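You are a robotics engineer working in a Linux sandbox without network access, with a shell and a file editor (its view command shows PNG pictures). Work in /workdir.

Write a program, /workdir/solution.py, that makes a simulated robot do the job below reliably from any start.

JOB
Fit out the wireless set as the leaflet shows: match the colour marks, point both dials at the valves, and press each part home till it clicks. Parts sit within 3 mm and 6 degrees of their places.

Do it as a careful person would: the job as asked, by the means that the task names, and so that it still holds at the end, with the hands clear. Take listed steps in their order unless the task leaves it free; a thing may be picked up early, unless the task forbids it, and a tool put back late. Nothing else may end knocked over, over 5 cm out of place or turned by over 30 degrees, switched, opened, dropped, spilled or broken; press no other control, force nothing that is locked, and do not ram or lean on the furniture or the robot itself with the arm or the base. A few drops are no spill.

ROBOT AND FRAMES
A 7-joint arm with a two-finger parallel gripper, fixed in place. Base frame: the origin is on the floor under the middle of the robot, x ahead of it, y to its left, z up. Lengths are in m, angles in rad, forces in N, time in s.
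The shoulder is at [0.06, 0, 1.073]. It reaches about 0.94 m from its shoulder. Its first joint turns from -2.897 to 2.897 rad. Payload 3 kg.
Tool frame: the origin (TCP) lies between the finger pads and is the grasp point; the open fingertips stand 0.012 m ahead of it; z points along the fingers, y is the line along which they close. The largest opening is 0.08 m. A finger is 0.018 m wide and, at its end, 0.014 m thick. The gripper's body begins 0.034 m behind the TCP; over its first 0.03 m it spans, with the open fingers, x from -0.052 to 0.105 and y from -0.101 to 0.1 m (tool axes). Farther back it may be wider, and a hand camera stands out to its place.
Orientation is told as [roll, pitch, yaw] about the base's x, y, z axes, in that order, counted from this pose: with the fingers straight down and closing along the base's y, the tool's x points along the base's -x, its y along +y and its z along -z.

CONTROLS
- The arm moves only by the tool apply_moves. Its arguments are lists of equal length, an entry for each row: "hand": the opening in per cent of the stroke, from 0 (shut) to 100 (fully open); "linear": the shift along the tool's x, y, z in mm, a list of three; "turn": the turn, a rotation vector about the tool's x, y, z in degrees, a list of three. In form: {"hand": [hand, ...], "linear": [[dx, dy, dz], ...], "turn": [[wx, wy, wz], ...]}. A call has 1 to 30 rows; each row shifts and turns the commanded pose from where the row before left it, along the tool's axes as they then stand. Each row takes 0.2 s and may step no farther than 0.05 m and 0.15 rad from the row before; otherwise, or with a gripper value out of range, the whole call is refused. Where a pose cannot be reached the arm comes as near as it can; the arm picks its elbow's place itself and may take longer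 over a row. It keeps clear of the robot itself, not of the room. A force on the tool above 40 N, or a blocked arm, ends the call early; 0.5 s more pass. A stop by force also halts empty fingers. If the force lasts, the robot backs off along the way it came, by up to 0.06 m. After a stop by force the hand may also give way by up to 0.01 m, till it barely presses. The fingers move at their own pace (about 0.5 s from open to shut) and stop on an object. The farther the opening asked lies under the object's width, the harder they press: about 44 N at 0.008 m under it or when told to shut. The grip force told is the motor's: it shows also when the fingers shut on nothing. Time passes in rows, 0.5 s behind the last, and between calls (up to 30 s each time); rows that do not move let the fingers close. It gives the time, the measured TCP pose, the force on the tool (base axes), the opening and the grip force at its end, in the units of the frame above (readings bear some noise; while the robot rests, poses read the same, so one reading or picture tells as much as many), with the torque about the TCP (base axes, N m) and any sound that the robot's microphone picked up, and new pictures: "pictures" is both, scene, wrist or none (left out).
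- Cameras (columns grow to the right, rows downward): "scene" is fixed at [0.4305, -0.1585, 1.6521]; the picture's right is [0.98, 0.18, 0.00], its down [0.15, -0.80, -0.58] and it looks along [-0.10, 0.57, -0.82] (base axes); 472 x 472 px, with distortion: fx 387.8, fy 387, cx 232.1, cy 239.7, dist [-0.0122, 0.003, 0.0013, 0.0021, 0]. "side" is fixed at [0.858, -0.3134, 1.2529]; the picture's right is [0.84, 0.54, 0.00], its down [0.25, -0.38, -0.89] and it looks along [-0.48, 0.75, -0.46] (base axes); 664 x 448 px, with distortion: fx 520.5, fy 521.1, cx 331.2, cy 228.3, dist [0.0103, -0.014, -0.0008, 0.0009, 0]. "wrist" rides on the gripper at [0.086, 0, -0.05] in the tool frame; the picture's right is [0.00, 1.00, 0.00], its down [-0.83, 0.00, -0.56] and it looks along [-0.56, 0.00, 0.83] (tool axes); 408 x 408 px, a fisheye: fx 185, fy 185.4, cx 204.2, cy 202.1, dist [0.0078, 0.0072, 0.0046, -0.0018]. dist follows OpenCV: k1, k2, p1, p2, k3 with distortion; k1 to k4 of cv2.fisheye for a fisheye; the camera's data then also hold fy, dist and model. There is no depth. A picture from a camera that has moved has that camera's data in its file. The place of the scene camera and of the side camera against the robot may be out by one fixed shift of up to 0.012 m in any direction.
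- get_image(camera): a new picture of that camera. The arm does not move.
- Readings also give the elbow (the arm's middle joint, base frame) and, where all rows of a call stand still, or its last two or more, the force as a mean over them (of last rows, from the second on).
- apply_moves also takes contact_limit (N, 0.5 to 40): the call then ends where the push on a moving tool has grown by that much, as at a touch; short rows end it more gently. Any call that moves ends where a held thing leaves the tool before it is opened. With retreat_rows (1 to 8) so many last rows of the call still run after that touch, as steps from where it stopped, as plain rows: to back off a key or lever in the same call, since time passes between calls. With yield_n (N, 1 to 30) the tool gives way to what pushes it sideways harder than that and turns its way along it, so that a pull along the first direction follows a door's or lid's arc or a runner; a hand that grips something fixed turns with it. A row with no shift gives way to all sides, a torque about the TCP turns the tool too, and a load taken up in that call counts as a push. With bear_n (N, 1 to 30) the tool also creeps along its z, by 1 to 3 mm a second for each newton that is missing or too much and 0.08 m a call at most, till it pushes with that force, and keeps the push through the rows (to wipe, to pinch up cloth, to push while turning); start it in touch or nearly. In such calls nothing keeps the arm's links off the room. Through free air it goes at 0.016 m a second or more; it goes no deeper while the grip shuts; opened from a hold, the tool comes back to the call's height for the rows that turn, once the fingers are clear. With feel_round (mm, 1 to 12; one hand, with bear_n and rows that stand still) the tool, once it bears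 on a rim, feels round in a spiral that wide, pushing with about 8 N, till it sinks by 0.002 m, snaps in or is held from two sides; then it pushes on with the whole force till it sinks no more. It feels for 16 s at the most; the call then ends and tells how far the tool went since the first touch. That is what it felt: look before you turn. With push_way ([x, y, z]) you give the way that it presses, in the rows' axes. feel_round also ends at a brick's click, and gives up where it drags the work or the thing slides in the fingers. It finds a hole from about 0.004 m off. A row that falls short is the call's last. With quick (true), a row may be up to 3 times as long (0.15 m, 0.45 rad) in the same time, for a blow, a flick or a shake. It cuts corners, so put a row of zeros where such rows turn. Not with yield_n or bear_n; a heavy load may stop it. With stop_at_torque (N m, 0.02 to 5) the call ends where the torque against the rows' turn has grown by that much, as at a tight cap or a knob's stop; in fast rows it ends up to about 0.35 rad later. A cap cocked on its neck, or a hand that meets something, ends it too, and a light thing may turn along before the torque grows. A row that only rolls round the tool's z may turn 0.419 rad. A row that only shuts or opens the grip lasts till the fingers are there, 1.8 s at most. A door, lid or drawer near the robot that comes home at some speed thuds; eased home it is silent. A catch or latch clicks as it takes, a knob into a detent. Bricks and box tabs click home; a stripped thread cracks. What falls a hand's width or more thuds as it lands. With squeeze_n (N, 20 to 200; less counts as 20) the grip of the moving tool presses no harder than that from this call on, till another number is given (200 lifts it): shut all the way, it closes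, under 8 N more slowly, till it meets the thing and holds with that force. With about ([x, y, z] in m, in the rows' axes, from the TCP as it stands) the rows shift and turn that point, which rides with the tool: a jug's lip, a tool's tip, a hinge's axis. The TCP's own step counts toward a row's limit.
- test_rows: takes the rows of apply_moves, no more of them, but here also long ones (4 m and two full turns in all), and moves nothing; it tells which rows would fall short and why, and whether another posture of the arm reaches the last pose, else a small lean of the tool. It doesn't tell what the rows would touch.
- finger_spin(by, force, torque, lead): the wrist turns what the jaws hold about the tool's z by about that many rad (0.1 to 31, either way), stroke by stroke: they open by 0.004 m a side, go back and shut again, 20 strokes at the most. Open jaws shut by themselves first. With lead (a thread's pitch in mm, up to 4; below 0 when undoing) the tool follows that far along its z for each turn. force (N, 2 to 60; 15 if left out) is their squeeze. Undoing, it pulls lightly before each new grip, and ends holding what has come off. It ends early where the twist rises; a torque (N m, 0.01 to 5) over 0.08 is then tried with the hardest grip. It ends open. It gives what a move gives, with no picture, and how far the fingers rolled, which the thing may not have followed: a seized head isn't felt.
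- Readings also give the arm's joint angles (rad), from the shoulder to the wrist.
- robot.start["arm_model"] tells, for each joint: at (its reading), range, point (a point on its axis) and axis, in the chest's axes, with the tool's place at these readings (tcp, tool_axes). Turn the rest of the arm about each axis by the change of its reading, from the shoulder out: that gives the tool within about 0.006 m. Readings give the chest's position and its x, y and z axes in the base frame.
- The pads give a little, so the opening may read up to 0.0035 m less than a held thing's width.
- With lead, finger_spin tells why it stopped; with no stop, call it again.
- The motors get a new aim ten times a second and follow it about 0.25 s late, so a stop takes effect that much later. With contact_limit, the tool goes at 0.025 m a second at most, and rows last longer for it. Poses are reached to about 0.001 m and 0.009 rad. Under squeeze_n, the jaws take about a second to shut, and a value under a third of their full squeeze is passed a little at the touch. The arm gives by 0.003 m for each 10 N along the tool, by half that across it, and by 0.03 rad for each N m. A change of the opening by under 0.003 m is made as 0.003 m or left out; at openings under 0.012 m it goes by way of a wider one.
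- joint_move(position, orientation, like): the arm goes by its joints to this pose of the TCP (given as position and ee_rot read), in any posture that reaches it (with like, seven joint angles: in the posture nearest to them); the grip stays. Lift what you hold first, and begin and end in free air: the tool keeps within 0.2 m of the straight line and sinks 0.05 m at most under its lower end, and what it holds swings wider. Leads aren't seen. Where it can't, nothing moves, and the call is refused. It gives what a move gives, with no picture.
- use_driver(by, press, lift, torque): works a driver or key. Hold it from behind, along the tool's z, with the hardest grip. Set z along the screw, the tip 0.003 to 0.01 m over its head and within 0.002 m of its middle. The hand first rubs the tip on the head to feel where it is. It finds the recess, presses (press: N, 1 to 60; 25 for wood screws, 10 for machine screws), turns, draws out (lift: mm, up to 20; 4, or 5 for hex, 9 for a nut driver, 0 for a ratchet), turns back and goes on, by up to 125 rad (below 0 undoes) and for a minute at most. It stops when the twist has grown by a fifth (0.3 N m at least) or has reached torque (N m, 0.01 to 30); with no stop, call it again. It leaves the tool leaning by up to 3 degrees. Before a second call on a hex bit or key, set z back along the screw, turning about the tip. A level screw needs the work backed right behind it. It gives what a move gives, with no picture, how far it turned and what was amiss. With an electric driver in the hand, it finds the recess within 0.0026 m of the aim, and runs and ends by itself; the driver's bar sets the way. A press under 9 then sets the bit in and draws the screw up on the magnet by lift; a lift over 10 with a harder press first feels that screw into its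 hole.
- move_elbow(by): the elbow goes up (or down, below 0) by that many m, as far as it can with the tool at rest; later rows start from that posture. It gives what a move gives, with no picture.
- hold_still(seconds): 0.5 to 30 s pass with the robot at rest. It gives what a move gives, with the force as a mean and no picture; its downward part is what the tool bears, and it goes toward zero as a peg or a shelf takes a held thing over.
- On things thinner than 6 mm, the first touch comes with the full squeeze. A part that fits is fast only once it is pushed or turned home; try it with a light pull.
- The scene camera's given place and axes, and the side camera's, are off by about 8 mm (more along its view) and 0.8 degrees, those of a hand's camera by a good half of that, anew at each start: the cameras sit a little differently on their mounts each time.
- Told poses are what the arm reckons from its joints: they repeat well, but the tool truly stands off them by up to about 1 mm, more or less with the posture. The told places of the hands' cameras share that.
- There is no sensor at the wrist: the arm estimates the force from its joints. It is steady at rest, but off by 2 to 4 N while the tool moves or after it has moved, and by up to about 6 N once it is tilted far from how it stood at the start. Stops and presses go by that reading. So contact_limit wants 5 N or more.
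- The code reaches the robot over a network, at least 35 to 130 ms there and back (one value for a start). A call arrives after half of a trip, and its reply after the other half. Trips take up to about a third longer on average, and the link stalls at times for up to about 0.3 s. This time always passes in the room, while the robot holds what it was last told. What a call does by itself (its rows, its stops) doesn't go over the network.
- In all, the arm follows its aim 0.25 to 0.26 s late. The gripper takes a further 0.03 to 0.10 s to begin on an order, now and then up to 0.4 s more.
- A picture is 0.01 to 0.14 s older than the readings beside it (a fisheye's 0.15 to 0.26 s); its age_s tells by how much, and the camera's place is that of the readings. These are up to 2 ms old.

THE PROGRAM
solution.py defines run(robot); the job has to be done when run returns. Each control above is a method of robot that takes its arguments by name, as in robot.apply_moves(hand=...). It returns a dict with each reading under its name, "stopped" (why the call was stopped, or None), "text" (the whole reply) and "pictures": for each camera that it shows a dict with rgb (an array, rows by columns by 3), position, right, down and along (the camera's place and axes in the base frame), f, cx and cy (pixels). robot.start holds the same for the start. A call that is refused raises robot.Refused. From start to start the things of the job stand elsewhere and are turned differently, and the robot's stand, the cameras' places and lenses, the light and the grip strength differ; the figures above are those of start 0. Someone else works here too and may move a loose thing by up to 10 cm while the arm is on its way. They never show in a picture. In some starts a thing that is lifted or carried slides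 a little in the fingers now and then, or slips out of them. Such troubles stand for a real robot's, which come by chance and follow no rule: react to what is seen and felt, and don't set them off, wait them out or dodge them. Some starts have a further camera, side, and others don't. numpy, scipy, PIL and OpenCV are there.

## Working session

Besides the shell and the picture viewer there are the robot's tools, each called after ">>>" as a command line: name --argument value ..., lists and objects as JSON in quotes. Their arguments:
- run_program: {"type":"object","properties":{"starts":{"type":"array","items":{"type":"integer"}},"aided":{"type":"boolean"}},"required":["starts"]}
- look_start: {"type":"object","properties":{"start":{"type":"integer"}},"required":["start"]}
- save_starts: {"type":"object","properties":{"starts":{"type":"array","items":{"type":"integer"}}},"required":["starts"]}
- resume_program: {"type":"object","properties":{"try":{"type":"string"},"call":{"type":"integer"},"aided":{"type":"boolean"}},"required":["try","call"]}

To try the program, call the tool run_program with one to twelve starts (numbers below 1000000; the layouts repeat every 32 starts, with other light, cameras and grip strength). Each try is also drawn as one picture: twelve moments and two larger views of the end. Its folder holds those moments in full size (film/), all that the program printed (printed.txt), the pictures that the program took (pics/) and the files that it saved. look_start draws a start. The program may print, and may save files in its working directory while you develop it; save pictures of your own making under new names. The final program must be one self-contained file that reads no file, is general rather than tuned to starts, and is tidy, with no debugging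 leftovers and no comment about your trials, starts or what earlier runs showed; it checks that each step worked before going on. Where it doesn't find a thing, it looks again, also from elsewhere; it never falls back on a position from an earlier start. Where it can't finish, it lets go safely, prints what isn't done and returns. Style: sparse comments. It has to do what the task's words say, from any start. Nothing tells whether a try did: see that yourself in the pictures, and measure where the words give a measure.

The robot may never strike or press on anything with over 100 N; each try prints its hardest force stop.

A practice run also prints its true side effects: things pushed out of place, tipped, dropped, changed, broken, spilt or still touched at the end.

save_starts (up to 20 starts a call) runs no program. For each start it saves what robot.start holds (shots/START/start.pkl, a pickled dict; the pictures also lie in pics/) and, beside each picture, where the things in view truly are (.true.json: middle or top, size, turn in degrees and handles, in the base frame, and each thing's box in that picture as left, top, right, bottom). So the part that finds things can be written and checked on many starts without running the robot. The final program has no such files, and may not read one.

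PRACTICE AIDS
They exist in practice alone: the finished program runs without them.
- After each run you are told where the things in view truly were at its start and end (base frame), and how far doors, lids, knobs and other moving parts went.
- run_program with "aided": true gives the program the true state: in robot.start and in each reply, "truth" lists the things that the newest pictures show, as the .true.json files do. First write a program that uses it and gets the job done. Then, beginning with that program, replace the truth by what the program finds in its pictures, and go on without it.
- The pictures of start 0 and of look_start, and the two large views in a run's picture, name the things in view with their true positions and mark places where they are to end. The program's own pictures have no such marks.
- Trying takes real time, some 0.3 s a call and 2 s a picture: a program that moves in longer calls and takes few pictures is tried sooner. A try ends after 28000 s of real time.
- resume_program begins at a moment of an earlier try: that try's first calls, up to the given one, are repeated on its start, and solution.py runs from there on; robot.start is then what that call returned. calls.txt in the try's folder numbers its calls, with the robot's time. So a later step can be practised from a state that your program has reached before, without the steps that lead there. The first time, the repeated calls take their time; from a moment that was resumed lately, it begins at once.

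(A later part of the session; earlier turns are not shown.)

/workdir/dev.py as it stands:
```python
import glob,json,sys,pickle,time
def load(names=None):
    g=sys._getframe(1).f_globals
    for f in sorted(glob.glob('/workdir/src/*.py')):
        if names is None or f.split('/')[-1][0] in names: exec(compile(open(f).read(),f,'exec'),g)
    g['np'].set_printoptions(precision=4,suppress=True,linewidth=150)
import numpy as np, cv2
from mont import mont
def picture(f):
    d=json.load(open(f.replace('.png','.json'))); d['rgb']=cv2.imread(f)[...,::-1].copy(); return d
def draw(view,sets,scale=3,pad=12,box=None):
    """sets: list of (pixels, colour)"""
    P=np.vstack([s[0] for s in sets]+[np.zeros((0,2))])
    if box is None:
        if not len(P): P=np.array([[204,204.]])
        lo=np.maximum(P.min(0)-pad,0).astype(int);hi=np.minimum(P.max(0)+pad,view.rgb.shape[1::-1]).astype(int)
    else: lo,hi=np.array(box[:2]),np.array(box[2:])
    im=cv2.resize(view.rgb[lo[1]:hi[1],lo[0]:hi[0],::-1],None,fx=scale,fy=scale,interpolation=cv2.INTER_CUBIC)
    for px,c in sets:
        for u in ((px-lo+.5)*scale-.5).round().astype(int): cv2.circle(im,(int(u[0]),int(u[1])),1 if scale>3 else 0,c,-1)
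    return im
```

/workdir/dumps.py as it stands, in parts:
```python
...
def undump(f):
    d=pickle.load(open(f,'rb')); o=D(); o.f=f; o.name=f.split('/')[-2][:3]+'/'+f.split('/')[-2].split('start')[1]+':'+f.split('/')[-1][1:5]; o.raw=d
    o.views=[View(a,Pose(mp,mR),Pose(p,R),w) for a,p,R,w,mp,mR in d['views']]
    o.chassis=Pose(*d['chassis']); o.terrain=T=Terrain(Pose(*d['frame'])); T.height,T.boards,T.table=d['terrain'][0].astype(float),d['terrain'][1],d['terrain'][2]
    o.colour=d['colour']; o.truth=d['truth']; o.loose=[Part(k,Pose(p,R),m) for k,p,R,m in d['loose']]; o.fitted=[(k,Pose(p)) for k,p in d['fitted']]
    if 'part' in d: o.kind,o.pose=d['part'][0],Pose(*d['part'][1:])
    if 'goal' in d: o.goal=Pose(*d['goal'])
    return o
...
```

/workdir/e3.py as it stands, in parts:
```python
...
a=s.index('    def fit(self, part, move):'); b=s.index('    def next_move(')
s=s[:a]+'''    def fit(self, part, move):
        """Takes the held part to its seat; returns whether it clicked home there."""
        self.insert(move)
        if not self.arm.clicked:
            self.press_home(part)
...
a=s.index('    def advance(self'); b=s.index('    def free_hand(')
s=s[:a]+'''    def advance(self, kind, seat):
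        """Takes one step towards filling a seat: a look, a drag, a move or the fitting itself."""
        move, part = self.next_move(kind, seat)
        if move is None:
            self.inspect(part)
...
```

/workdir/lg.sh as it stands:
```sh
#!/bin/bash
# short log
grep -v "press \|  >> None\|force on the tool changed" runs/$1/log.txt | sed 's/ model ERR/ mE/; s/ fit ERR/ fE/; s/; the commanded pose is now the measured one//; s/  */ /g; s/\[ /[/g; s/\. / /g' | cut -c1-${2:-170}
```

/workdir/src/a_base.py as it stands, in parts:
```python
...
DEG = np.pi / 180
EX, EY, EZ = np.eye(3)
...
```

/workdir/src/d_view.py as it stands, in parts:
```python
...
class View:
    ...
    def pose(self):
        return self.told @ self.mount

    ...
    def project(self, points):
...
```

```bash
cd /workdir; ./lg.sh 031_start68 220 | grep -n -i -E "dial|ptr" | head -30; ./lg.sh 031_start68 600 | tail -3; echo; ./lg.sh 031_start73 220 | tail -45
```

```text
18: 117 694 PLAN fit dial [-34 -188 12.] -> [-118 -67.] c0.2 (az108 ln0 cam+0) (az-61 ln0 cam+0)
19: 122 704 recheck dial 0.92 0.92 moved [0.2 -0.1 0 ] 0.12 ERR [0.2 -0.4 -0 ] tilt 0/0
21: 130 732 align dial 0.68 d [0.1 0.1 -0 ] [-0 -0 -0.4] set 0.71 [-0.5 0.4 0.1] mE [0.4 -0.4 0.2] tilt 0/0 fE [0.4 -0.2 0.2] tilt 0/0
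23: 140 768 PLAN fit dial [-69 -292 12.] -> [118 -67.] c0.3 (az84 ln15 cam-15) (az-150 ln15 cam-15)
24: 145 785 recheck dial 0.98 0.98 moved [-0.6 -0.1 0 ] 0.08 ERR [-0.6 -0 -0 ] tilt 0/0
26: 153 825 align dial 0.88 d [0 0.2 -0.1] [0.9 0.2 3.8] set 0.79 [0.6 0 -0 ] mE [-0.1 0.1 -0.2] tilt 0/0 fE [0 0.2 -0.1] tilt 0/0
106: 521 2061 review kno 0.98 [-0.2 -0.2 -0 ] kno 0.98 [-0.3 0 0.1] kno 0.97 [-0.1 0.2 0 ] dia 0.89 [0.1 -0 0.1] ptr -3 dia 0.80 [0 0.6 0.5] ptr 9 det 0.83 [0.2 0.1 0.5] lin 0.95 [0.4 -0.2 -0.5] lin 0.93 [0.3 -0.1 -0.4] red 
 505 2008 try 6.47 [-1.1 -1.9 12.4]
 521 2061 review kno 0.98 [-0.2 -0.2 -0 ] kno 0.98 [-0.3 0 0.1] kno 0.97 [-0.1 0.2 0 ] dia 0.89 [0.1 -0 0.1] ptr -3 dia 0.80 [0 0.6 0.5] ptr 9 det 0.83 [0.2 0.1 0.5] lin 0.95 [0.4 -0.2 -0.5] lin 0.93 [0.3 -0.1 -0.4] red 0.89 [-0.1 -0.9 0.1] yel 0.84 [-0.2 -0.9 1 ] gre 0.84 [-0.3 -1 0.3] sil 0.81 [-0.4 -0.2 -0.3] ora 0.81 [-0.8 -0.4 0.8] sil 0.75 [0.3 0.1 -0.1] blu 0.85 [-0.4 0.9 1.4] sil 0.86 [-0.2 -0.3 0.1]
 521 2061 DONE 16 troubles 0

 642 2621 align red 0.99 d [0.4 -0 0.5] [-0.1 -0 0.1] set 0.77 [0.2 -0.1 -0 ] mE [0.1 0.8 -0.1] tilt 0/1 fE [0.1 0.2 0.1] tilt 0/1
 647 2644 try -0.02 [0.3 -1.2 9.5]
 652 2664 PLAN fit silver [-290 -85 65.] -> [124 71.] c0.0 (az112 ln0 cam+0) (az85 ln0 cam-0)
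 660 2685 inspect silver 0.56 0.74 moved [-0.5 0.3 -0 ] 0.13 ERR [0.9 1 0.7] tilt 0/0
 660 2687 PLAN fit silver [-324 -157 65.] -> [124 71.] c0.0 (az110 ln0 cam-0) (az85 ln0 cam-0)
 664 2698 recheck silver 0.82 0.82 moved [-1.1 0.4 0 ] 0.16 ERR [-0.2 1.3 0.7] tilt 0/0
 669 2709 gripped 38.0 40.0 [-0.1 0.3 0.6] [0.6 0.1 -0.9]
 674 2726 align silver 0.86 d [0.2 0.2 -0.1] [-0.1 0.2 0 ] set 0.81 [0.1 0.1 0.3] mE [1.5 0.7 0.7] tilt 0/0 fE [1.5 0.8 0.9] tilt 0/0
 680 2748 try 4.2 [-1 -0.5 9.5]
 685 2766 PLAN stage orange [-368 -23 19.] -> [-305 -333.] c11.0 (az8 ln19 cam+10) (az166 ln19 cam+10)
 693 2787 inspect orange 0.79 0.87 moved [-0.2 -0.2 -0 ] 0.62 ERR [0.1 0.9 0.7] tilt 84/84
 693 2791 PLAN stage orange [-368 -23 19.] -> [-305 -333.] c11.0 (az8 ln19 cam+10) (az166 ln19 cam+10)
 694 2799 travel 4
 697 2804 recheck orange 0.83 0.83 moved [0.1 -0.2 -0 ] 0.07 ERR [0.2 0.6 0.7] tilt 84/84
 702 2814 gripped 27.0 30.41 [0.3 0.7 -0.2] [1.5 -1.5 -3.7]
 703 2816 travel 4
 708 2840 put [0.9 -0.6 -0.2] [2 0.4 -0.5]
 710 2843 PLAN fit orange [-305 -333 19.] -> [62 71.] c1.8 (az45 ln54 cam+54) (az-45 ln30 cam-30)
 715 2851 recheck orange 0.73 0.73 moved [2.1 1 0 ] 0.91 ERR [-0 -0.3 0.7] tilt 84/84
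 720 2862 gripped 38.0 40.0 [-0.4 -0 0.3] [-0.3 -0.5 -0.8]
 725 2884 align orange 0.72 d [-1.3 -0.3 -1.1] [0.2 -0.4 -0.1] set 0.67 [0.2 0.8 0.1] mE [-0.5 -0.3 0.5] tilt 0/4 fE [-0.3 -0.1 2.1] tilt 1/4
 730 2908 try 5.48 [-2.5 1.5 10.7]
 734 2926 PLAN fit silver [-257 -157 65.] -> [-0 71.] c0.1 (az-108 ln30 cam+30) (az-135 ln30 cam+30)
 739 2943 recheck silver 0.73 0.73 moved [-0.2 -0 0 ] 0.03 ERR [0.7 0.6 0.7] tilt 0/0
 744 2954 gripped 38.0 40.0 [0.3 -0.3 0.3] [-2.3 1.3 -1.5]
 749 2973 align silver 0.7 d [-0.9 0.8 -1 ] [-0.5 -0.4 -0.3] set 0.53 [0.1 0.2 -0.1] mE [0.7 1.1 -0.9] tilt 0/4 fE [-0.3 1.6 -0.5] tilt 1/4
 754 2997 try 3.1 [0 -1.1 9.6]
 759 3020 PLAN stage blue [-314 106 19.] -> [-316 -328.] c14.3 (az-53 ln26 cam-10) (az-174 ln26 cam-10)
 767 3040 inspect blue 0.85 0.86 moved [-0.8 -0.1 -0 ] 0.75 ERR [-0.2 1.3 0.7] tilt 84/84
 767 3050 PLAN stage blue [-314 105 19.] -> [-316 -328.] c14.3 (az-52 ln26 cam-10) (az-174 ln26 cam-10)
 772 3075 recheck blue 0.82 0.82 moved [0.5 0.1 -0 ] 0.71 ERR [0.1 1.4 0.7] tilt 84/84
 776 3084 gripped 37.5 41.79 [-0.2 -0.3 -0 ] [-0.1 1.1 -3 ]
 781 3112 put [0.8 -0.9 1.2] [2.1 -0.7 2.3]
 783 3117 PLAN fit blue [-316 -328 19.] -> [-62 71.] c2.1 (az90 ln54 cam+54) (az-45 ln30 cam-30)
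 788 3131 recheck blue 0.7 0.7 moved [0.2 -1.7 0 ] 0.54 ERR [0.6 1.8 0.7] tilt 84/84
 793 3139 gripped 38.0 40.0 [-0.7 -0.5 -0.2] [1.2 1.3 -0.1]
 798 3156 align blue 0.58 d [-0.9 1.9 -0.9] [-1.2 -0.2 0.7] set 0.63 [0.2 0.7 0.1] mE [0.7 -1.1 1.1] tilt 0/2 fE [0.3 -0.4 2.2] tilt 1/2
 804 3177 try 5.19 [-3.1 1.5 11.3]
 808 3188 PLAN fit silver [-291 -85 65.] -> [-124 71.] c0.0 (az-10 ln0 cam-0) (az85 ln0 cam-0)
 813 3197 recheck silver 0.77 0.77 moved [-0.3 0.3 0 ] 0.12 ERR [0.6 1.4 0.7] tilt 0/0
 816 3205 gripped 38.0 40.0 [0.2 -0.2 0.1] [0.2 -1.2 -1.1]
 821 3221 align silver 0.81 d [0.1 0.1 -0.3] [-0 0.2 -0 ] set 0.72 [0.6 0 -0.3] mE [0.6 -0.5 -0.2] tilt 0/0 fE [0.7 -0.5 0.1] tilt 0/0
 827 3240 try 4.22 [-1.7 -1.3 9.6]
 842 3274 review kno 0.98 [-0.3 0.6 0.2] kno 0.98 [-0.2 0.5 0.3] kno 0.96 [-0.2 0.3 0.4] dia 0.84 [0.1 0.3 -0.1] ptr 0 dia 0.82 [-0.1 0.9 0.7] ptr 9 det 0.77 [-0.3 1 0.2] lin 0.95 [0.2 0.2 -0.1] lin 0.91 [0.5 0.3 -0.2] g
 842 3274 DONE 16 troubles 4
```

```bash
cd /workdir; cat src/i_job.py
```

```text
# ---------------------------------------------------------------- the job

# Where the hand's camera looks from: its place over the set in mm, the tool's yaw and tilt.
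ROUND_THE_SET = ((0, -150, 270, 0, 0), (60, -90, 230, 80, 20), (-60, -90, 230, -80, 20),
                 (0, -70, 230, -170, 10), (0, -220, 190, 0, -25), (0, -70, 260, 0, 30))
OVER_THE_TABLE = ((0, -150, 270, 0, 0), (-250, -60, 290, 20, 5), (-330, -190, 280, 30, 0),
                  (-330, -340, 270, 30, 0), (-110, -350, 250, 0, 0), (0, -220, 200, 0, -25),
                  (110, -350, 250, 0, 0), (330, -340, 270, -30, 0), (330, -190, 280, -20, 0),
                  (270, -60, 280, -10, 5))
FROM_ELSEWHERE = ((480, -270, 280, -30, 0), (200, -220, 240, 0, 0), (190, -20, 270, 0, 20),
                  (0, 0, 270, 0, 25), (-190, -20, 270, 0, 20), (-200, -220, 240, 0, 0),
                  (-480, -300, 300, 30, 0))


def title(kind):
    return kind + (" coil" if kind in COILS else " valve" if kind in VALVES else "")


def lifted(tool, by):
    """The tool drawn back upwards, square to the line along which its fingers close."""
    return tool.shifted(by * unit(EZ - tool.R[:, 1] * tool.R[2, 1]))


def matched(kind, pose, like):
    """Of the poses that look the same, the one nearest to another."""
    if kind == "knob" or kind in VALVES:
        return Pose(pose.p, turn_onto(like.R[:, 2], pose.R[:, 2]) @ like.R)
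    return max(pose @ symmetries(kind), key=lambda twin: (twin.R * like.R).sum())


def fit_held(kind, pose, view):
    """The pose of the part in the fingers, with the share of its edges that agree."""
    sight, closing = unit(pose(KINDS[kind].middle) - view.pose.p), view.tool.R[:, 1]
    across = unit(np.cross(closing, sight))
    axes = np.c_[across, closing, np.cross(across, closing)]
    prior = stiffness((1, 0.2, 0.2), (0.5, 0.08 if kind in COILS else 0.5, 0.5), axes)
    return refine(SHAPES[kind], pose, [view], prior, (6, 4, 3, 2), pivot=pose.inv()(view.tool.p),
                  lenient=True)


class Job:
    def __init__(self, robot):
        self.robot, self.arm = robot, Arm(robot)
        self.kinematics = self.arm.kinematics
        self.bench = self.colour = self.held = None
        self.doubted, self.troubles = {kind: [] for kind in KINDS}, 0

    # ------------------------------------------------------------ getting about

    def check(self, stopped):
        if self.held and self.arm.width < 8 * MM:
            raise Trouble("a part slipped out of the hand")
        if stopped:
            raise Trouble(stopped)

    def tour(self, frame, stops):
        """Pictures from high above the table."""
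        views = []
        for *place, yaw, tilt in stops:
            R = frame.R @ lean(90 + yaw, tilt)
            tool = Pose(frame(np.array(place) * MM) - R @ Arm.CAMERA, R)
            inwards = unit((self.kinematics.shoulder - tool.p) * [1, 1, 0])
            q, room = self.kinematics.solve(tool.shifted(np.arange(0, 0.3, 0.02)[:, None] * inwards))
            for posture in q[room > 0.1][:1]:
                self.arm.swing(posture)
                self.arm.follow(rest=1)
                views.append(self.arm.look())
        return views

    def travel(self, goal):
        """Up, across and down to a pose, clear of all that is known."""
        arm, room = self.arm, self.bench.room()
        points = np.vstack([BODY[::3], finger_points(arm.width)[::2]])
        if self.held:
            points = np.vstack([points, self.held.pose(self.held.shape.skin(7)[0])])
        way, kept = room.route(stack([arm.aim, goal]), arm.joints, points)
        if kept < len(room.MARGINS): note("travel", kept) #dev
        if kept <= 1:
            self.bench.failures.append(goal)
            raise Trouble("no clear way")
        self.check(arm.lift_to(way[0]))
        for before, q in zip(way, way[1:]):
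            if np.abs(q - before).max() > 0.01:
                arm.swing(q)
        self.check(arm.follow(goal, step=0.02, rest=1))

    def rise(self):
        """Straight up till the hand is above everything on the table, as far as the joints allow."""
        tool = lifted(self.arm.aim, 0.02)
        low = tool(np.vstack([BODY, FINGERS]))[:, 2].min() - self.bench.chassis.p[2]
        if low < 0.16:
            self.arm.follow(tool)
            self.arm.lift_to(self.kinematics.raised(tool, self.arm.joints, 0.16 - low))

    def withdraw(self):
        """Takes the open hand high over the front of the table."""
        self.rise()
        self.arm.grip(0.08)
        self.travel(self.bench.chassis @ Pose((0, -0.24, 0.28), lean(90)))

    # ------------------------------------------------------------ looking

    def locate(self):
        """Finds the set, and with it how the hand's camera sits."""
        pictures = self.robot.start["pictures"]
        for attempt, table in enumerate((0.74, 0.74, 0.71, 0.77)):
            if attempt:
                pictures = {name: self.arm.picture(name) for name in pictures}
            views = [View(picture) for name, picture in pictures.items() if name == "scene" or attempt]
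            near, _ = max((find_set(view, table, find_set(view, table)[0]) for view in views),
                          key=lambda found: found[1])
            chassis = calibrate(self.tour(near, ROUND_THE_SET), near)
            if chassis:
                self.bench = Bench(self.kinematics, chassis)
                return
        raise Trouble("the set was not found")

    def relocate(self, view):
        """Takes the set's pose anew from a picture of it from above."""
        chassis, others = self.bench.chassis, self.bench.fixed()[2:]
        pose, share = refine(SET, chassis, [view], FLAT, others=others)
        if share < 0.45:
            pose, _ = find_set(view, chassis.p[2])
            pose, share = refine(SET, pose, [view], FLAT, (12, 8, 5, 3, 2, 1.5))
        note("relocate", share, (pose.p - chassis.p) / MM, rotvec(pose.R @ chassis.R.T) / DEG) #dev
        if share > 0.45 and np.abs(pose(0.1 * np.eye(3)) - chassis(0.1 * np.eye(3))).max() > 1.2 * MM:
            self.bench.chassis = pose

    def read(self, view, carve=False):
        terrain = self.bench.terrain
        colour = read_colours(view, terrain.frame, self.colour)
        self.colour = colour if self.colour is None else self.colour
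        if carve:
            terrain.carve(view, self.bench.chassis)
        return view

    def survey(self):
        """Maps the table afresh and finds all parts that are not fitted yet."""
        bench, views, terrain = self.bench, [], Terrain(self.bench.terrain.frame)
        wanted = Counter(kind for kind, _ in bench.missing())
        for stops in OVER_THE_TABLE, FROM_ELSEWHERE:
            new = self.tour(terrain.frame, stops)
            if not views:
                self.relocate(new[0])
            bench.terrain, bench.loose = terrain, []
            views += [self.read(view, carve=True) for view in new]
            terrain.outline()
            terrain.clear(PLINTH, bench.chassis, 6 * MM)
            search, where = Search(views, terrain, bench.fixed()), terrain.exposed()
            for kind in filter(wanted.get, KINDS):
                found = search.find(kind, wanted[kind], where, self.doubted[kind])
                bench.loose += [Part(kind, pose, merit) for merit, pose in found]
            if sum(part.merit > 0.45 for part in bench.loose) == sum(wanted.values()):
                break
        for part in bench.loose:
            terrain.clear(part.shape, part.pose, 0.012)
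        dev_survey(self, views) #dev

    def search(self, views, part):
        near = [(shape, pose) for shape, pose in self.bench.things(part)
                if np.linalg.norm(pose(shape.skin(12)[0]) - part.middle, axis=1).min() < 0.2]
        return Search(views, self.bench.terrain, near)

    def close_views(self, place):
        """Pictures of a place from above, from two sides."""
        side, yaw, tilt = combinations(range(7), range(0, 360, 30), (-20, 0, 20, 35))
        R, at, views = lean(yaw, tilt), side * np.pi / 3, []
        sights = unit(np.c_[np.cos(at), np.sin(at), 0 * at] * 0.6 * (side[:, None] > 0) + EZ)
        tools = Pose(place + 0.175 * sights - R @ Arm.CAMERA, R)
        seen = -np.einsum("ni,nij->nj", sights, R)
        costs = self.bench.room().costs(tools.shifted(-0.015 * EZ), 0.08, {0: 0})[0] + 0.7 * (side > 0)
        costs[(seen @ Arm.SIGHT < 0.78) | (seen[:, 0] < -0.6)] = np.inf
        for _ in range(2):
            i = (costs - (R * self.arm.aim.R).sum((1, 2)) / 4).argmin()
            if np.isfinite(costs[i]):
                self.travel(tools[i])
                self.arm.grip(0.08)
                views.append(self.read(self.arm.look(), carve=True))
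                costs += 10 * np.maximum(sights @ sights[i] - 0.8, 0) ** 0.5
        return views

    def inspect(self, part):
        """Looks closely at a part, and around it if it is not there."""
        terrain, kind = self.bench.terrain, part.kind
        views = self.close_views(part.middle)
        if not views:
            part.inspected = True
            return
        search = self.search(views, part)
        merit, pose = search.examine(kind, part.middle)
        if merit < 0.55:
            gap = np.linalg.norm(terrain.places - terrain.frame.inv()(part.middle)[:2], axis=2)
            found = self.search(views, part).find(kind, 1, (gap < 0.13) & terrain.table)
            merit, pose = max([(merit, pose), *found], key=lambda find: find[0])
        leeway = 0.05 * min(count_near(self.doubted[kind], part.middle), 2)  # nothing better was found
        prior, fits = stiffness((2, 2, 0.15), (0.3, 0.3, 3)), [(0, None)]
        if merit > 0.42 - leeway:
            fits.append(search.confirm(kind, pose, prior))
        if len(fits) > 1 or merit > 0.2 and part.merit > 0.55:
            fits.append(search.confirm(kind, part.pose, prior))
        share, pose = max(fits, key=lambda fit: fit[0])
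        dev_seen("inspect", self, part, (merit, share), pose, views) #dev
        if share < 0.46 - leeway:
            if part.merit < 0.55:
                self.doubted[kind].append(part.middle)
            self.bench.loose.remove(part)
            raise Trouble("a part is not where it was seen")
        moved = np.linalg.norm(pose(KINDS[kind].middle) - part.middle)
        part.pose, part.merit, part.inspected = levelled(kind, pose), max(merit, 0.6), moved < 0.04
        terrain.clear(part.shape, part.pose, 0.008)

    def recheck(self, part):
        """The part's pose as seen from just above it, if it still lies about where it did."""
        view = self.read(self.arm.look())
        search = self.search([view], part)
        share, pose = search.confirm(part.kind, part.pose, stiffness((0.5, 0.5, 0.15), (0.3, 0.3, 1)))
        dev_seen("recheck", self, part, (share, share), pose, [view]) #dev
        racked = part.kind in VALVES and part.pose.R[2, 2] > 0.99
        if share < (0.65 if not part.inspected else 0.3 if racked else 0.45):
            return None
        if part.kind == "dial" and pose.R[2, 2] > 0.9:
            return trued(view, search.pointer(pose, [0])) or (pose if part.inspected else None)
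        return matched(part.kind, pose, part.pose)

    # ------------------------------------------------------------ handling

    def approach(self, part, move):
        """Hovers over a part; returns the move as corrected by a last look, if it still holds."""
        self.arm.grip(move.opening)
        self.travel(lifted(move.start, 0.02).shifted(0.02 * EZ))
        pose = self.recheck(part)
        if pose is None:
            if part.inspected:
                self.bench.failures.append(move.start)
            self.inspect(part)
            return None
        start, part.pose = pose @ part.pose.inv() @ move.start, pose
        before, now = self.bench.room(part).costs(stack([move.start, start]), move.opening, {0: 0})[0]
        if not alike(start, move.start, 8) or now > before + 3:
            part.pose = levelled(part.kind, pose)
            return None
        if not move.width:
            move = move._replace(end=start.shifted(move.end.p - move.start.p))
        self.check(self.arm.follow(lifted(start, 0.022)))
        return move._replace(start=start)

    def drag(self, part, move):
        arm = self.arm
        arm.touch_down(move.start.shifted(-0.006 * EZ), 0.012)
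        sunk = np.clip(arm.pose.p[2] - move.start.p[2], -4 * MM, 4 * MM) - 3 * MM
        arm.follow(move.start.shifted(sunk * EZ), step=0.002)
        note("drag", sunk / MM, arm.force) #dev
        arm.follow(move.end.shifted(sunk * EZ), step=0.005, rest=1, contact_limit=16)
        note("dragged", (arm.pose.p - move.end.p) / MM, arm.force) #dev
        part.pose = part.pose.shifted((arm.pose.p - move.start.p) * [1, 1, 0])
        part.moves += 1
        arm.follow(arm.aim.shifted(0.03 * EZ))

    def pick(self, part, move):
        """Takes a part and lifts it; returns whether it is in the hand."""
        arm = self.arm
        arm.settle(move.start, contact_limit=8)
        error = move.start.inv()(arm.pose.p)
        if np.linalg.norm(error) < 2.5 * MM:
            arm.grip(0)
            note("gripped", arm.width / MM, move.width / MM, error / MM, arm.force) #dev
        least = move.width - 6 * MM if move.seated else 0.7 * move.width
        if arm.opening or not least < arm.width < move.width + 2.5 * MM:
            note("missed", error / MM, arm.force) #dev
            self.bench.failures.append(move.start)
            arm.grip(move.opening)
            arm.follow(lifted(move.start, 0.025))
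            return False
        self.bench.loose.remove(part)
        self.held, part.pose = part, (move.start.inv() @ part.pose).shifted(-error * [1, 0, 1])
        dev_held("closed", self) #dev
        self.check(arm.follow(lifted(arm.aim, 0.03), step=0.015))
        return True

    def let_go(self, opening, pose):
        """Opens the hand and lifts it off the part, which is left at a pose."""
        part, self.held = self.held, None
        part.pose, part.moves = pose, part.moves + 1
        self.bench.loose.append(part)
        self.arm.grip(opening)
        self.arm.follow(lifted(self.arm.aim, 0.025), step=0.01)

    def put_down(self, move):
        self.travel(move.end.shifted(0.02 * EZ))
        self.arm.touch_down(move.end, 0.008)
        note("put", (self.arm.pose.p - move.end.p) / MM, self.arm.force) #dev
        self.let_go(move.release, move.goal)

    def put_aside(self):
        """Lays what the hand holds on an open spot."""
        part, room = self.held, self.bench.room()
        grasp = Grasps(part.pose.inv()[None], np.array([self.arm.width + 2 * MM]), np.zeros(1))
        move = plan_staging(room, part.kind, self.arm.pose @ part.pose, grasp)
        if np.isinf(move.cost):
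            move = plan_tumble(room, part.kind, self.arm.pose @ part.pose, grasp)
        if np.isinf(move.cost):
            raise Trouble("no room to lay a part down")
        self.put_down(move)

    def align(self, move):
        """From a picture over the seat: the tool's pose with the held part home."""
        arm, part, bench = self.arm, self.held, self.bench
        view = arm.look()
        pose, share = fit_held(part.kind, arm.pose @ part.pose, view)
        exact = trued(view, pose) if part.kind == "dial" else None
        if exact and alike(exact, pose, 12):
            pose = exact
        others = bench.fixed()[2:] + [(part.shape, pose)]
        near, seen = refine(SET, bench.chassis, [view], stiffness((0.4, 0.4, 0.2), (0.02, 0.02, 0.2)),
                            others=others, pivot=bench.chassis.inv()(move.goal.p))
        dev_align(self, view, pose, share, near, seen, move) #dev
        if share > 0.4:
            part.pose = arm.pose.inv() @ pose
        seat = near @ bench.chassis.inv() @ move.goal if seen > 0.3 else move.goal
        seat = matched(part.kind, seat, pose)
        goal = seat @ part.pose.inv()
        if np.isinf(bench.room().costs(goal[None], move.release, {0: 0})[0][0]):
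            goal = Pose(seat.p - move.end.R @ part.pose.p, move.end.R)
        return goal, seat

    def insert(self, move):
        """Feels the held part into its socket, presses it and lets go."""
        arm, kind = self.arm, self.held.kind
        rim = 9.5 * MM if kind in ("knob", "dial") else 12.5 * MM
        self.travel(move.end.shifted((rim + 0.012) * EZ))
        goal, seat = self.align(move)
        arm.clicked, lowest = False, goal.p[2] - 3.5 * MM

        def on_rim():
            return not arm.clicked and arm.pose.p[2] - goal.p[2] > rim - 4 * MM

        self.check(arm.settle(goal.shifted((rim + 3.5 * MM) * EZ), 0.8 * MM, step=0.005))
        arm.follow(arm.aim.shifted(-0.01 * EZ), step=0.0025)
        arm.press(11, lowest)
        note("try", (arm.pose.p[2] - goal.p[2]) / MM, arm.force) #dev
        if on_rim():
            arm.feel(4 if kind in VALVES else 6)
            note("felt", (arm.pose.p - goal.p) @ self.bench.chassis.R / MM, arm.force) #dev
        astray = np.linalg.norm((arm.pose.p - goal.p)[:2]) > 5.5 * MM
        if not on_rim():
            arm.press(20 if astray else 33 if kind in VALVES else 27, lowest)
        arm.ease()
        self.check(None)
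        if not arm.clicked and (on_rim() or astray or kind in VALVES):
            self.bench.failures.append(move.end)
            raise Trouble("it did not go into its socket")
        self.let_go(move.release, seat)

    def press_home(self, part):
        """Presses on top of a part with shut fingertips, till it clicks."""
        arm = self.arm
        top = part.pose.p + EZ * part.shape.skin(1.5)[0][:, 2].max()
        hands, awkward = fingertips(top[None])
        costs = self.bench.room().costs(hands.shifted(5 * MM * EZ), 0, {0: 0})[0] + 6 * awkward
        if np.isinf(costs.min()):
            return
        hand = hands[costs.argmin()]
        arm.follow(arm.aim.shifted(0.03 * EZ))
        arm.grip(0)
        self.travel(hand.shifted(0.025 * EZ))
        arm.settle(hand.shifted(0.014 * EZ))
        arm.touch_down(arm.aim.shifted(-0.017 * EZ), 0.014)
        arm.press(37, hand.p[2] - 3 * MM)
        note("pressed", arm.clicked, (arm.pose.p - hand.p) / MM) #dev
        arm.ease()
        arm.follow(arm.aim.shifted(0.03 * EZ))

    # ------------------------------------------------------------ the steps

    def fit(self, part, move):
        """Takes the held part to its seat; returns whether it clicked home there."""
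        self.insert(move)
        if not self.arm.clicked:
            self.press_home(part)
        return self.arm.clicked

    def next_move(self, kind, seat):
        """The next move towards filling a seat and its part; no move, if that needs a look first."""
        bench = self.bench
        move, part = bench.plan(kind, seat)
        wanted = [other for other in bench.loose if other.kind == kind]
        unseen = [other for other in wanted if not other.inspected]
        if unseen and (np.isinf(move.cost) or part not in wanted):
            return None, unseen[0]
        if np.isinf(move.cost):
            for other in wanted:  # it may be hemmed in by mere shadows
                bench.terrain.clear(other.shape, other.pose, 0.035)
            move, part = bench.plan(kind, seat)
        dev_plan(self, kind, seat, move, part) #dev
        if np.isinf(move.cost):
            raise Trouble("no way to get at one")
        delicate = part.merit < 0.6 or move.cost > 7 or move.seated and kind in COILS
        return None if delicate and not part.inspected else move, part

    def advance(self, kind, seat):
        """Takes one step towards filling a seat: a look, a drag, a move or the fitting itself."""
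        move, part = self.next_move(kind, seat)
        if move is None:
            self.inspect(part)
            return
        move = self.approach(part, move)
        if move is None:
            return
        part.inspected = False
        if not move.width:
            self.drag(part, move)
            self.inspect(part)
        elif not self.pick(part, move):
            self.inspect(part)
        elif not move.seated:
            self.put_down(move)
        elif self.fit(part, move):
            self.bench.loose.remove(part)
            self.bench.fitted.append((kind, seat))
        else:
            self.inspect(part)

    def free_hand(self):
        self.rise()
        if self.held and self.arm.width > 8 * MM:
            self.put_aside()
        self.held = None
        self.withdraw()

    def fill(self, kind, seat):
        """Works on one seat till it is filled, or till too much has gone wrong."""
        enough = self.troubles + 5
        for _ in range(30):
            if (kind, seat) in self.bench.fitted or self.troubles >= enough:
                return
            try:
                if self.bench.stale:
                    self.free_hand()
                    self.survey()
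                    self.bench.stale = False
                self.advance(kind, seat)
            except Exception as trouble:
                print(f"While fitting the {title(kind)}: {trouble}")
                dev_trouble(self, trouble) #dev
                self.troubles, self.bench.stale = self.troubles + 1, True

    def work(self):
        self.locate()
        self.survey()
        dev_stop(self) #dev
        for step in STEPS:
            for kind, seat in self.bench.order(step) * 2:
                self.fill(kind, seat)
        for kind, seat in self.bench.missing():
            self.fill(kind, seat)

    def finish(self):
        """Leaves the hand empty and clear, and tells what is not done."""
        for attempt in range(4 if self.bench else 0):
            try:
                if attempt > 1 and self.held:
                    self.arm.follow(self.arm.aim.shifted(-0.3 * EZ), contact_limit=6)
                    self.let_go(self.arm.width + 0.01, self.arm.pose @ self.held.pose)
                self.free_hand()
                break
            except Exception as trouble:
                print(f"While clearing the hand: {trouble}")
        dev_review(self) #dev
        missing = self.bench.missing() if self.bench else sum(STEPS, [])
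        for kind, seat in missing:
            print(f"Not done: the {title(kind)}, {seat.p[0] / MM:+.0f} mm from the set's middle.")
        if not missing:
            print("All parts clicked home.")


def run(robot):
    dev_begin(robot) #dev
    job = Job(robot)
    try:
        job.work()
    except Exception as trouble:
        print(f"Stopped: {trouble}")
        dev_trouble(job, trouble) #dev
    finally:
        job.finish()
```

```bash
cd /workdir; ls runs/031_start68 | head -40; grep -n "dial" runs/031_start68/log.txt | cut -c1-330; grep -n "def trued" -A42 src/*.py | cut -d- -f3- | head -70; cat devtail.py | sed -n 1,200p
```

```text
calls.txt
d0048_survey.pkl
d0052_recheck.pkl
d0060_align.pkl
d0075_recheck.pkl
d0085_align.pkl
d0098_recheck.pkl
d0108_align.pkl
d0122_recheck.pkl
d0130_align.pkl
d0145_recheck.pkl
d0153_align.pkl
d0167_recheck.pkl
d0177_align.pkl
d0191_recheck.pkl
d0201_align.pkl
d0217_recheck.pkl
d0225_align.pkl
d0242_inspect.pkl
d0246_recheck.pkl
d0255_align.pkl
d0271_recheck.pkl
d0291_inspect.pkl
d0295_recheck.pkl
d0305_align.pkl
d0324_recheck.pkl
d0343_inspect.pkl
d0348_recheck.pkl
d0358_align.pkl
d0372_inspect.pkl
d0377_recheck.pkl
d0387_align.pkl
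d0406_inspect.pkl
d0411_recheck.pkl
d0419_align.pkl
d0433_recheck.pkl
d0443_align.pkl
d0462_inspect.pkl
d0466_recheck.pkl
d0474_align.pkl
32: 117  694 PLAN fit dial [ -34. -188.   12.] -> [-118.  -67.] c0.2 (az108 ln0 cam+0) (az-61 ln0 cam+0)
33: 122  704 recheck dial 0.92 0.92 moved [ 0.2 -0.1  0. ] 0.12 ERR [ 0.2 -0.4 -0. ] tilt 0/0
35: 130  732 align dial 0.68 d [ 0.1  0.1 -0. ] [-0.  -0.  -0.4] set 0.71 [-0.5  0.4  0.1] model ERR [ 0.4 -0.4  0.2] tilt 0/0 fit ERR [ 0.4 -0.2  0.2] tilt 0/0
43: 140  768 PLAN fit dial [ -69. -292.   12.] -> [118. -67.] c0.3 (az84 ln15 cam-15) (az-150 ln15 cam-15)
44: 145  785 recheck dial 0.98 0.98 moved [-0.6 -0.1  0. ] 0.08 ERR [-0.6 -0.  -0. ] tilt 0/0
46: 153  825 align dial 0.88 d [ 0.   0.2 -0.1] [0.9 0.2 3.8] set 0.79 [ 0.6  0.  -0. ] model ERR [-0.1  0.1 -0.2] tilt 0/0 fit ERR [ 0.   0.2 -0.1] tilt 0/0
src/e_find.py:157:def trued(view, pose):
    """A dial's pose turned along its white line, if a close view shows that plainly."""
    x, y = np.meshgrid(np.arange(-4.5, 4.6, 0.25), np.arange(-3, 13.5, 0.25))
    top = np.dstack([x, y, np.full(x.shape, 24.5)]) * MM
    for _ in range(2):
        grey = sample(view.image, view.project(pose(top))).min(2)
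        grey -= ndimage.grey_opening(grey, size=(1, 25))
        white = np.clip(grey / (np.percentile(grey, 95) + 1e-6) - 0.3, 1e-9, 0.5)
        labels, _ = ndimage.label(white > 1e-6)
        white *= labels == np.bincount(labels.ravel(), white.ravel()).argmax()
        (xx, xy), (_, yy) = np.cov(x.ravel(), y.ravel(), aweights=white.ravel())
        pose = pose @ Pose(R=rot(EZ * np.arctan2(-2 * xy, yy - xx) / 2))
    return pose if yy > 5 * xx else None


class Search:
    """Looks for parts in what the things that are known leave unexplained."""

    LEVELS = np.array([10, 25, 45, 65]) * MM

    def __init__(self, views, terrain, known):
        self.views, self.terrain, self.known = views, terrain, []
        self.table, boards = terrain.frame.p[2], terrain.boards * terrain.BOARD
        self.solid, self.ground = cv2.erode(boards, disc(3)), cv2.dilate(boards, disc(4))
        self.depth = [np.where(view.seen, np.inf, 0) for view in views]
        self.claimed = [np.zeros(view.seen.shape, np.float32) for view in views]
        for shape, pose in known:
            self.explain(shape, pose)

    def explain(self, shape, pose):
        self.known.append((shape, pose))
        if shape is SET:
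            cells = self.terrain.cells(pose(SET.skin(3)[0]))
            self.solid[cells], self.ground[cells] = DECK * MM, BLOCK_TOP * MM
        for view, depth, claimed in zip(self.views, self.depth, self.claimed):
            at, distance, material = paint(view, shape, pose)
            fits = np.zeros_like(claimed)
            fits[at] = np.maximum(view.evidence[(material, *at)], 0.3)
            depth[at] = np.minimum(depth[at], distance)
            np.maximum(claimed, cv2.dilate(fits, disc(1)), out=claimed)

    def read(self, index, points, materials):
        """Evidence for these materials at these points, and how clearly they are seen."""


import sys, time, pickle, traceback
np.set_printoptions(precision=1, suppress=True, linewidth=170)
DEV = dict(robot=None, n=0, calls=0, t0=time.time(), truth=[], clock=0)
NAMES={'silver valve':'silver','blue valve':'blue','orange valve':'orange','red coil':'red','yellow coil':'yellow','green coil':'green','crystal detector':'detector','white link plug':'link','tuning dial':'dial','small cream knob':'knob'}
MIDS=dict(link=6,detector=9,red=21,yellow=23,green=25,knob=10,dial=12,silver=43.5,blue=43.5,orange=43.5)
def note(*a): print('%4d %4.0f'%(DEV['calls'],time.time()-DEV['t0']),*[round(float(x),2) if isinstance(x,(float,np.floating)) else x for x in a],file=DEV['log'])
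def dev_begin(robot):
    DEV['robot']=robot; DEV['log']=open('log.txt','w',buffering=1); DEV['t0']=time.time()
    for name in ('apply_moves','joint_move','get_image'):
        def wrap(f,name=name):
            def g(**k):
                DEV['calls']+=1; r=f(**k)
                if name=='get_image': DEV['truth']=r.get('truth',[])
                return r
            return g
        setattr(robot,name,wrap(getattr(robot,name)))
def dev_reading(arm):
    if (time.time()-DEV['t0']>DEV.get('limit',12000) or DEV['calls']>DEV.get('most',1400)) and not DEV.get('over'): DEV['over']=1; raise Abort()
    if DEV.get('joints'): note('   q',arm.joints,arm.pose.p*100)
    r=arm.reading; h=[l[:120] for l in r['text'].split('\n') if l.startswith('heard')]
    if r['stopped'] or h: note('  >>',str(r['stopped'])[:150],h,arm.force,'w',arm.width*1000)
def dev_true(kind,pose):
    c=pose(EZ*MIDS[kind]*MM); ts=[t for t in DEV['truth'] if NAMES.get(t['name'])==kind]
    if not ts: return ''
    t=min(ts,key=lambda t:np.linalg.norm(c-t['centre']))
    return 'ERR %s tilt %.0f/%s'%((c-t['centre'])/MM,angle(pose.R[:,2],EZ)/DEG,t['tilt'])
def dev_crop(view,shape,poses,tag):
    P=[view.project(p(Edges(view,shape,p).points)) for p in poses]; c=view.project(poses[0](shape.skin(7)[0].mean(0)))
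    lo=np.clip(c-70,0,408-140).astype(int); im=cv2.resize(view.rgb[lo[1]:lo[1]+140,lo[0]:lo[0]+140,::-1],None,fx=2.4,fy=2.4,interpolation=cv2.INTER_CUBIC)
    for px,col in zip(P,((255,0,255),(0,255,0))):
        for u in ((px-lo+.5)*2.4-.5).round().astype(int): cv2.circle(im,(int(u[0]),int(u[1])),0,col,-1)
    cv2.putText(im,'%d %s'%(DEV['calls'],tag),(2,12),0,.45,(0,255,255)); cv2.imwrite('m%04d_%s.png'%(DEV['calls'],tag.split()[0]),im)
def dev_pack(v): return (v.data,v.tool.p.copy(),v.tool.R.copy(),v.opening,v.mount.p.copy(),v.mount.R.copy())
def dev_dump(tag,job,views,**k):
    b=job.bench; T=b.terrain
    pickle.dump(dict(views=[dev_pack(v) for v in views],chassis=(b.chassis.p.copy(),b.chassis.R.copy()),frame=(T.frame.p.copy(),T.frame.R.copy()),terrain=(T.height.astype('f2'),T.boards,T.table),colour=job.colour,
        loose=[(p.kind,p.pose.p.copy(),p.pose.R.copy(),p.merit) for p in b.loose],fitted=[(k_,s.p.copy()) for k_,s in b.fitted],truth=DEV['truth'],**k),open('d%04d_%s.pkl'%(DEV['calls'],tag),'wb'))
def dev_survey(job,views):
    S=job.bench.chassis; note('survey',len(views),' '.join('%s(%.0f,%.0f)%.0f'%(p.kind[:3],*(S.inv()(p.middle)/MM)[:2],p.merit*100) for p in job.bench.loose)); dev_dump('survey',job,views)
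def dev_seen(tag,job,part,merits,pose,views):
    merit=merits[1]
    if pose is None: note(tag,part.kind,'NONE')
    else:
        q=matched(part.kind,pose,part.pose); note(tag,part.kind,*merits,'moved',(q(KINDS[part.kind].middle)-part.middle)/MM,np.linalg.norm(rotvec(q.R@part.pose.R.T))/DEG,dev_true(part.kind,pose))
    if views: dev_crop(views[-1],part.shape,[pose or part.pose],'%s %s %.2f'%(tag,part.kind,merit)); dev_dump(tag,job,views,part=(part.kind,part.pose.p.copy(),part.pose.R.copy()))
def dev_held(tag,job):
    if not DEV.get('extra',0): return
    v=job.arm.look(); p=job.held; e=job.arm.pose@p.pose; f,sh=fit_held(p.kind,e,v); R=v.tool.R
    note(tag,sh,'d',(f.p-e.p)@R/MM,rotvec(f.R@e.R.T)@R/DEG,'model',dev_true(p.kind,e)); dev_dump(tag,job,[v],part=(p.kind,e.p.copy(),e.R.copy()))
def dev_align(job,view,pose,share,near,seen,move):
    p=job.held; e=job.arm.pose@p.pose; S=job.bench.chassis; R=view.tool.R
    note('align',p.kind,share,'d',(pose.p-e.p)@R/MM,rotvec(pose.R@e.R.T)@R/DEG,'set',seen,((near@S.inv()@move.goal).p-move.goal.p)/MM,'model',dev_true(p.kind,e),'fit',dev_true(p.kind,pose))
    dev_crop(view,p.shape,[pose],'align %s %.2f'%(p.kind,share)); dev_dump('align',job,[view],part=(p.kind,e.p.copy(),e.R.copy()),goal=(move.goal.p.copy(),move.goal.R.copy()))
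def dev_desc(S,t):
    R=S.R.T@t.R; return '(az%.0f ln%.0f cam%+.0f)'%(np.arctan2(-R[1,2],-R[0,2])/DEG,np.arccos(min(-R[2,2],1))/DEG,np.arcsin(R[2,0])/DEG)
def dev_plan(job,kind,seat,m,part):
    S=job.bench.chassis
    if np.isinf(m.cost): dev_dump('noplan',job,[]); return note('PLAN none',kind,seat.p[0]*1000)
    what='fit' if m.seated else 'drag' if not m.width else 'stage' if part.kind==kind else 'park'
    note('PLAN',what,part.kind,(S.inv()(part.middle)/MM).round(),'->',(S.inv()(m.goal(KINDS[part.kind].middle))/MM).round()[:2],'c%.1f'%m.cost,dev_desc(S,m.start),dev_desc(S,m.end))
class Abort(BaseException): pass
def dev_trouble(job,t):
    note('TROUBLE',t)
    if not isinstance(t,Trouble): traceback.print_exc(file=DEV['log'])
    if job.troubles>=DEV.get('troubles',7): raise Abort()
def dev_stop(job):
    if 'steps' in DEV:
        global STEPS
        STEPS=tuple(STEPS[i] for i in DEV['steps'])
def dev_review(job):
    if not job.bench or job.held: return
    b=job.bench; V=[job.read(v) for v in job.tour(b.chassis,((0,-120,250,0,0),(0,-220,190,0,-25)))]; dev_dump('review',job,V); out=[]
    for k,s in b.fitted:
        S=Search(V,b.terrain,[t for t in b.fixed() if np.linalg.norm(t[1].p-(b.chassis@s).p)>1e-3]); P=b.chassis@s
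        p,sh=refine(SHAPES[k],P,V,stiffness(1,1),(4,3,2),S.neighbours(P),KINDS[k].middle,lenient=True); out.append('%s %.2f %s'%(k[:3],sh,(p.p-P.p)/MM)+(' ptr %.0f'%(rotvec(S.pointer(P,[0,1]).R@P.R.T)[2]/DEG) if k=='dial' else ''))
    note('review',*out); note('DONE',len(b.fitted),'troubles',job.troubles)
_run=run
def run(robot):
    try: _run(robot)
    except Abort: note('ABORT'); print('ABORT')
    except Exception: traceback.print_exc(file=DEV['log']); print('CRASH')
def dev_restore(robot,start,f):
    dev_begin(robot); first=pickle.load(open('/workdir/shots/%d/start.pkl'%start,'rb'))
    for k in ('arm_model','chest position','chest axes'): robot.start[k]=first[k]
    job=Job(robot); d=pickle.load(open('/workdir/runs/'+f,'rb')); b=job.bench=Bench(job.kinematics,Pose(*d['chassis'])); T=b.terrain=Terrain(Pose(*d['frame']))
    T.height,T.boards,T.table=d['terrain'][0].astype(float),d['terrain'][1],d['terrain'][2]; job.colour=d['colour']; job.arm.mount=Pose(*d['views'][0][4:6])
    b.loose=[Part(k,Pose(p,R),m) for k,p,R,m in d['loose']]
    b.fitted=[pl for pl in sum(STEPS,[]) if any(k==pl[0] and np.allclose(p,pl[1].p) for k,p in d['fitted'])]
    job.arm.opening=min(0.08,job.arm.width); return job
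```

```bash
cd /workdir; cat t51.py | head -40; cat dumps.py; ls runs/031_start68/m0153* runs/031_start68/m0145*; python3 - <<'E'
import pickle
d=pickle.load(open('runs/031_start68/d0153_align.pkl','rb'))
print(d.keys()); print([t for t in d['truth'] if 'dial' in t['name'] or 'wireless' in t['name'] or 'set' in t['name']])
d=pickle.load(open('runs/031_start68/d0145_recheck.pkl','rb'))
print([t for t in d['truth'] if 'dial' in t['name']])
E
```

```text
from dumps import *
def prep(f):
    o=undump(f); B=bench(o)
    B.fitted=[pl for pl in sum(STEPS,[]) if any(k==pl[0] and np.allclose(p.p,pl[1].p) for k,p in o.fitted)]
    for v in o.views: read_colours(v,o.terrain.frame,o.colour)
    return o,B
def parts(S,kind,pose,ch):
    sh=SHAPES[kind]; views=[S.views[i] for i in ch]
    _,share=refine(sh,pose,views,stiffness(.1,.1),(2,1.5),S.neighbours(pose),KINDS[kind].middle); _,len_=refine(sh,pose,views,stiffness(.1,.1),(2,1.5),S.neighbours(pose),KINDS[kind].middle,lenient=True)
    return dict(score=S.agreement(sh,pose.p[None],pose.R[None],ch)[0].round(2),share=round(share,2),lenient=round(len_,2),apart=round(S.apart(sh,pose,ch),2))
if __name__=='__main__':
    ims=[]
    for f,kind,place in (('runs/025_start32/d0506_inspect.pkl','silver',(-290,-83,64)),('runs/025_start32/d0660_survey.pkl','silver',(-290,-83,64)),('runs/025_start37/d0238_survey.pkl','detector',(254,-142,28))):
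        o,B=prep(f); S=Search(o.views,o.terrain,B.fixed()); place=o.chassis(np.array(place)*MM); ch=S.nearest(place,4)
        m,p=S.examine(kind,place); print(f,m)
        print([ (o.chassis.inv()(q)*1000).round() for q in S.blobs(kind,o.terrain.exposed(),12)])
        if p is None: sc,p=S.settle(kind,place,KINDS[kind].rests[0]._replace(height=.0645),ch)
        print(parts(S,kind,p,ch),err(o,kind,p))
        ims+=[crop(o.views[i],SHAPES[kind],[p],str(i),40,4) for i in ch]+[np.zeros((320,320,3),np.uint8)]*(4-len(ch))
    mont(ims,'v/a.png',4,1)
from dev import *
load('abcdefghi')
np.set_printoptions(precision=1,suppress=True,linewidth=170)
NAMES={'silver valve':'silver','blue valve':'blue','orange valve':'orange','red coil':'red','yellow coil':'yellow','green coil':'green','crystal detector':'detector','white link plug':'link','tuning dial':'dial','small cream knob':'knob'}
MIDS=dict(link=6,detector=9,red=21,yellow=23,green=25,knob=10,dial=12,silver=43.5,blue=43.5,orange=43.5)
class D: pass
def undump(f):
    d=pickle.load(open(f,'rb')); o=D(); o.f=f; o.name=f.split('/')[-2][:3]+'/'+f.split('/')[-2].split('start')[1]+':'+f.split('/')[-1][1:5]; o.raw=d
    o.views=[View(a,Pose(mp,mR),Pose(p,R),w) for a,p,R,w,mp,mR in d['views']]
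    o.chassis=Pose(*d['chassis']); o.terrain=T=Terrain(Pose(*d['frame'])); T.height,T.boards,T.table=d['terrain'][0].astype(float),d['terrain'][1],d['terrain'][2]
    o.colour=d['colour']; o.truth=d['truth']; o.loose=[Part(k,Pose(p,R),m) for k,p,R,m in d['loose']]; o.fitted=[(k,Pose(p)) for k,p in d['fitted']]
    if 'part' in d: o.kind,o.pose=d['part'][0],Pose(*d['part'][1:])
    if 'goal' in d: o.goal=Pose(*d['goal'])
    return o
def bench(o,start=None):
    B=Bench(Kinematics(pickle.load(open(f'shots/{start}/start.pkl','rb'))) if start is not None else None,o.chassis); B.terrain,B.loose,B.fitted=o.terrain,o.loose,o.fitted; return B
def err(o,kind,pose):
    c=pose(EZ*MIDS[kind]*MM); ts=[t for t in o.truth if NAMES.get(t['name'])==kind]
    if not ts: return np.full(3,np.nan)
    t=min(ts,key=lambda t:np.linalg.norm(c-t['centre'])); return (c-t['centre'])/MM
def crop(view,shape,poses,tag,r=70,sc=2.4):
    P=[view.project(p(Edges(view,shape,p).points)) for p in poses]; c=view.project(poses[0](shape.skin(7)[0].mean(0)))
    lo=np.clip(c-r,0,408-2*r).astype(int); im=cv2.resize(view.rgb[lo[1]:lo[1]+2*r,lo[0]:lo[0]+2*r,::-1],None,fx=sc,fy=sc,interpolation=cv2.INTER_CUBIC)
    for px,col in zip(P,((255,0,255),(0,255,0))):
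        for u in ((px-lo+.5)*sc-.5).round().astype(int): cv2.circle(im,(int(u[0]),int(u[1])),0,col,-1)
    cv2.putText(im,tag,(2,12),0,.45,(0,255,255)); return im
runs/031_start68/m0145_recheck.png
runs/031_start68/m0153_align.png
dict_keys(['views', 'chassis', 'frame', 'terrain', 'colour', 'loose', 'fitted', 'truth', 'part', 'goal'])
[{'name': 'tuning dial', 'centre': [0.692, 0.062, 0.817], 'size': [0.054, 0.051, 0.024], 'yaw': -90.0, 'tilt': 0, 'foot_top_z': [0.805, 0.829]}, {'name': 'tuning dial', 'centre': [0.692, 0.298, 0.794], 'size': [0.054, 0.051, 0.024], 'yaw': -90.0, 'tilt': 0, 'foot_top_z': [0.782, 0.806]}]
[{'name': 'tuning dial', 'centre': [0.468, 0.249, 0.752], 'size': [0.054, 0.051, 0.024], 'yaw': 144.0, 'tilt': 0, 'foot_top_z': [0.74, 0.764]}, {'name': 'tuning dial', 'centre': [0.692, 0.298, 0.794], 'size': [0.054, 0.051, 0.024], 'yaw': -90.0, 'tilt': 0, 'foot_top_z': [0.782, 0.806]}]
```

```bash
cd /workdir; cat > t64.py <<'E'
from dumps import *
import glob
rows=[];ims=[]
def dial_yaw(o,pose):
    ts=[t for t in o.truth if t['name']=='tuning dial']
    if not ts: return None
    c=pose(EZ*.012); t=min(ts,key=lambda t:np.linalg.norm(c-t['centre']))
    if np.linalg.norm(c-t['centre'])>.006: return None
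    return t['yaw']
def yaw(p): return np.arctan2(p.R[1,0],p.R[0,0])/DEG
out=[]
for f in sorted(glob.glob('runs/0[23]*/d*_align.pkl')+glob.glob('runs/0[23]*/d*_recheck.pkl')):
    d=pickle.load(open(f,'rb'))
    if d['part'][0]!='dial': continue
    o=undump(f); t=dial_yaw(o,o.pose)
    if t is None or o.pose.R[2,2]<.9: continue
    out.append(f)
pickle.dump(out,open('dialdumps.pkl','wb')); print(len(out))
o=undump('runs/031_start68/d0153_align.pkl'); v=o.views[0]
c=v.project(o.pose(EZ*.024)).astype(int)
im=cv2.resize(v.rgb[c[1]-60:c[1]+60,c[0]-60:c[0]+60,::-1],None,fx=6,fy=6,interpolation=cv2.INTER_CUBIC)
cv2.imwrite('v/a.png',im)
E
time python3 t64.py
```

```text
341
real	0m22.364s
user	0m5.933s
sys	0m2.944s
```

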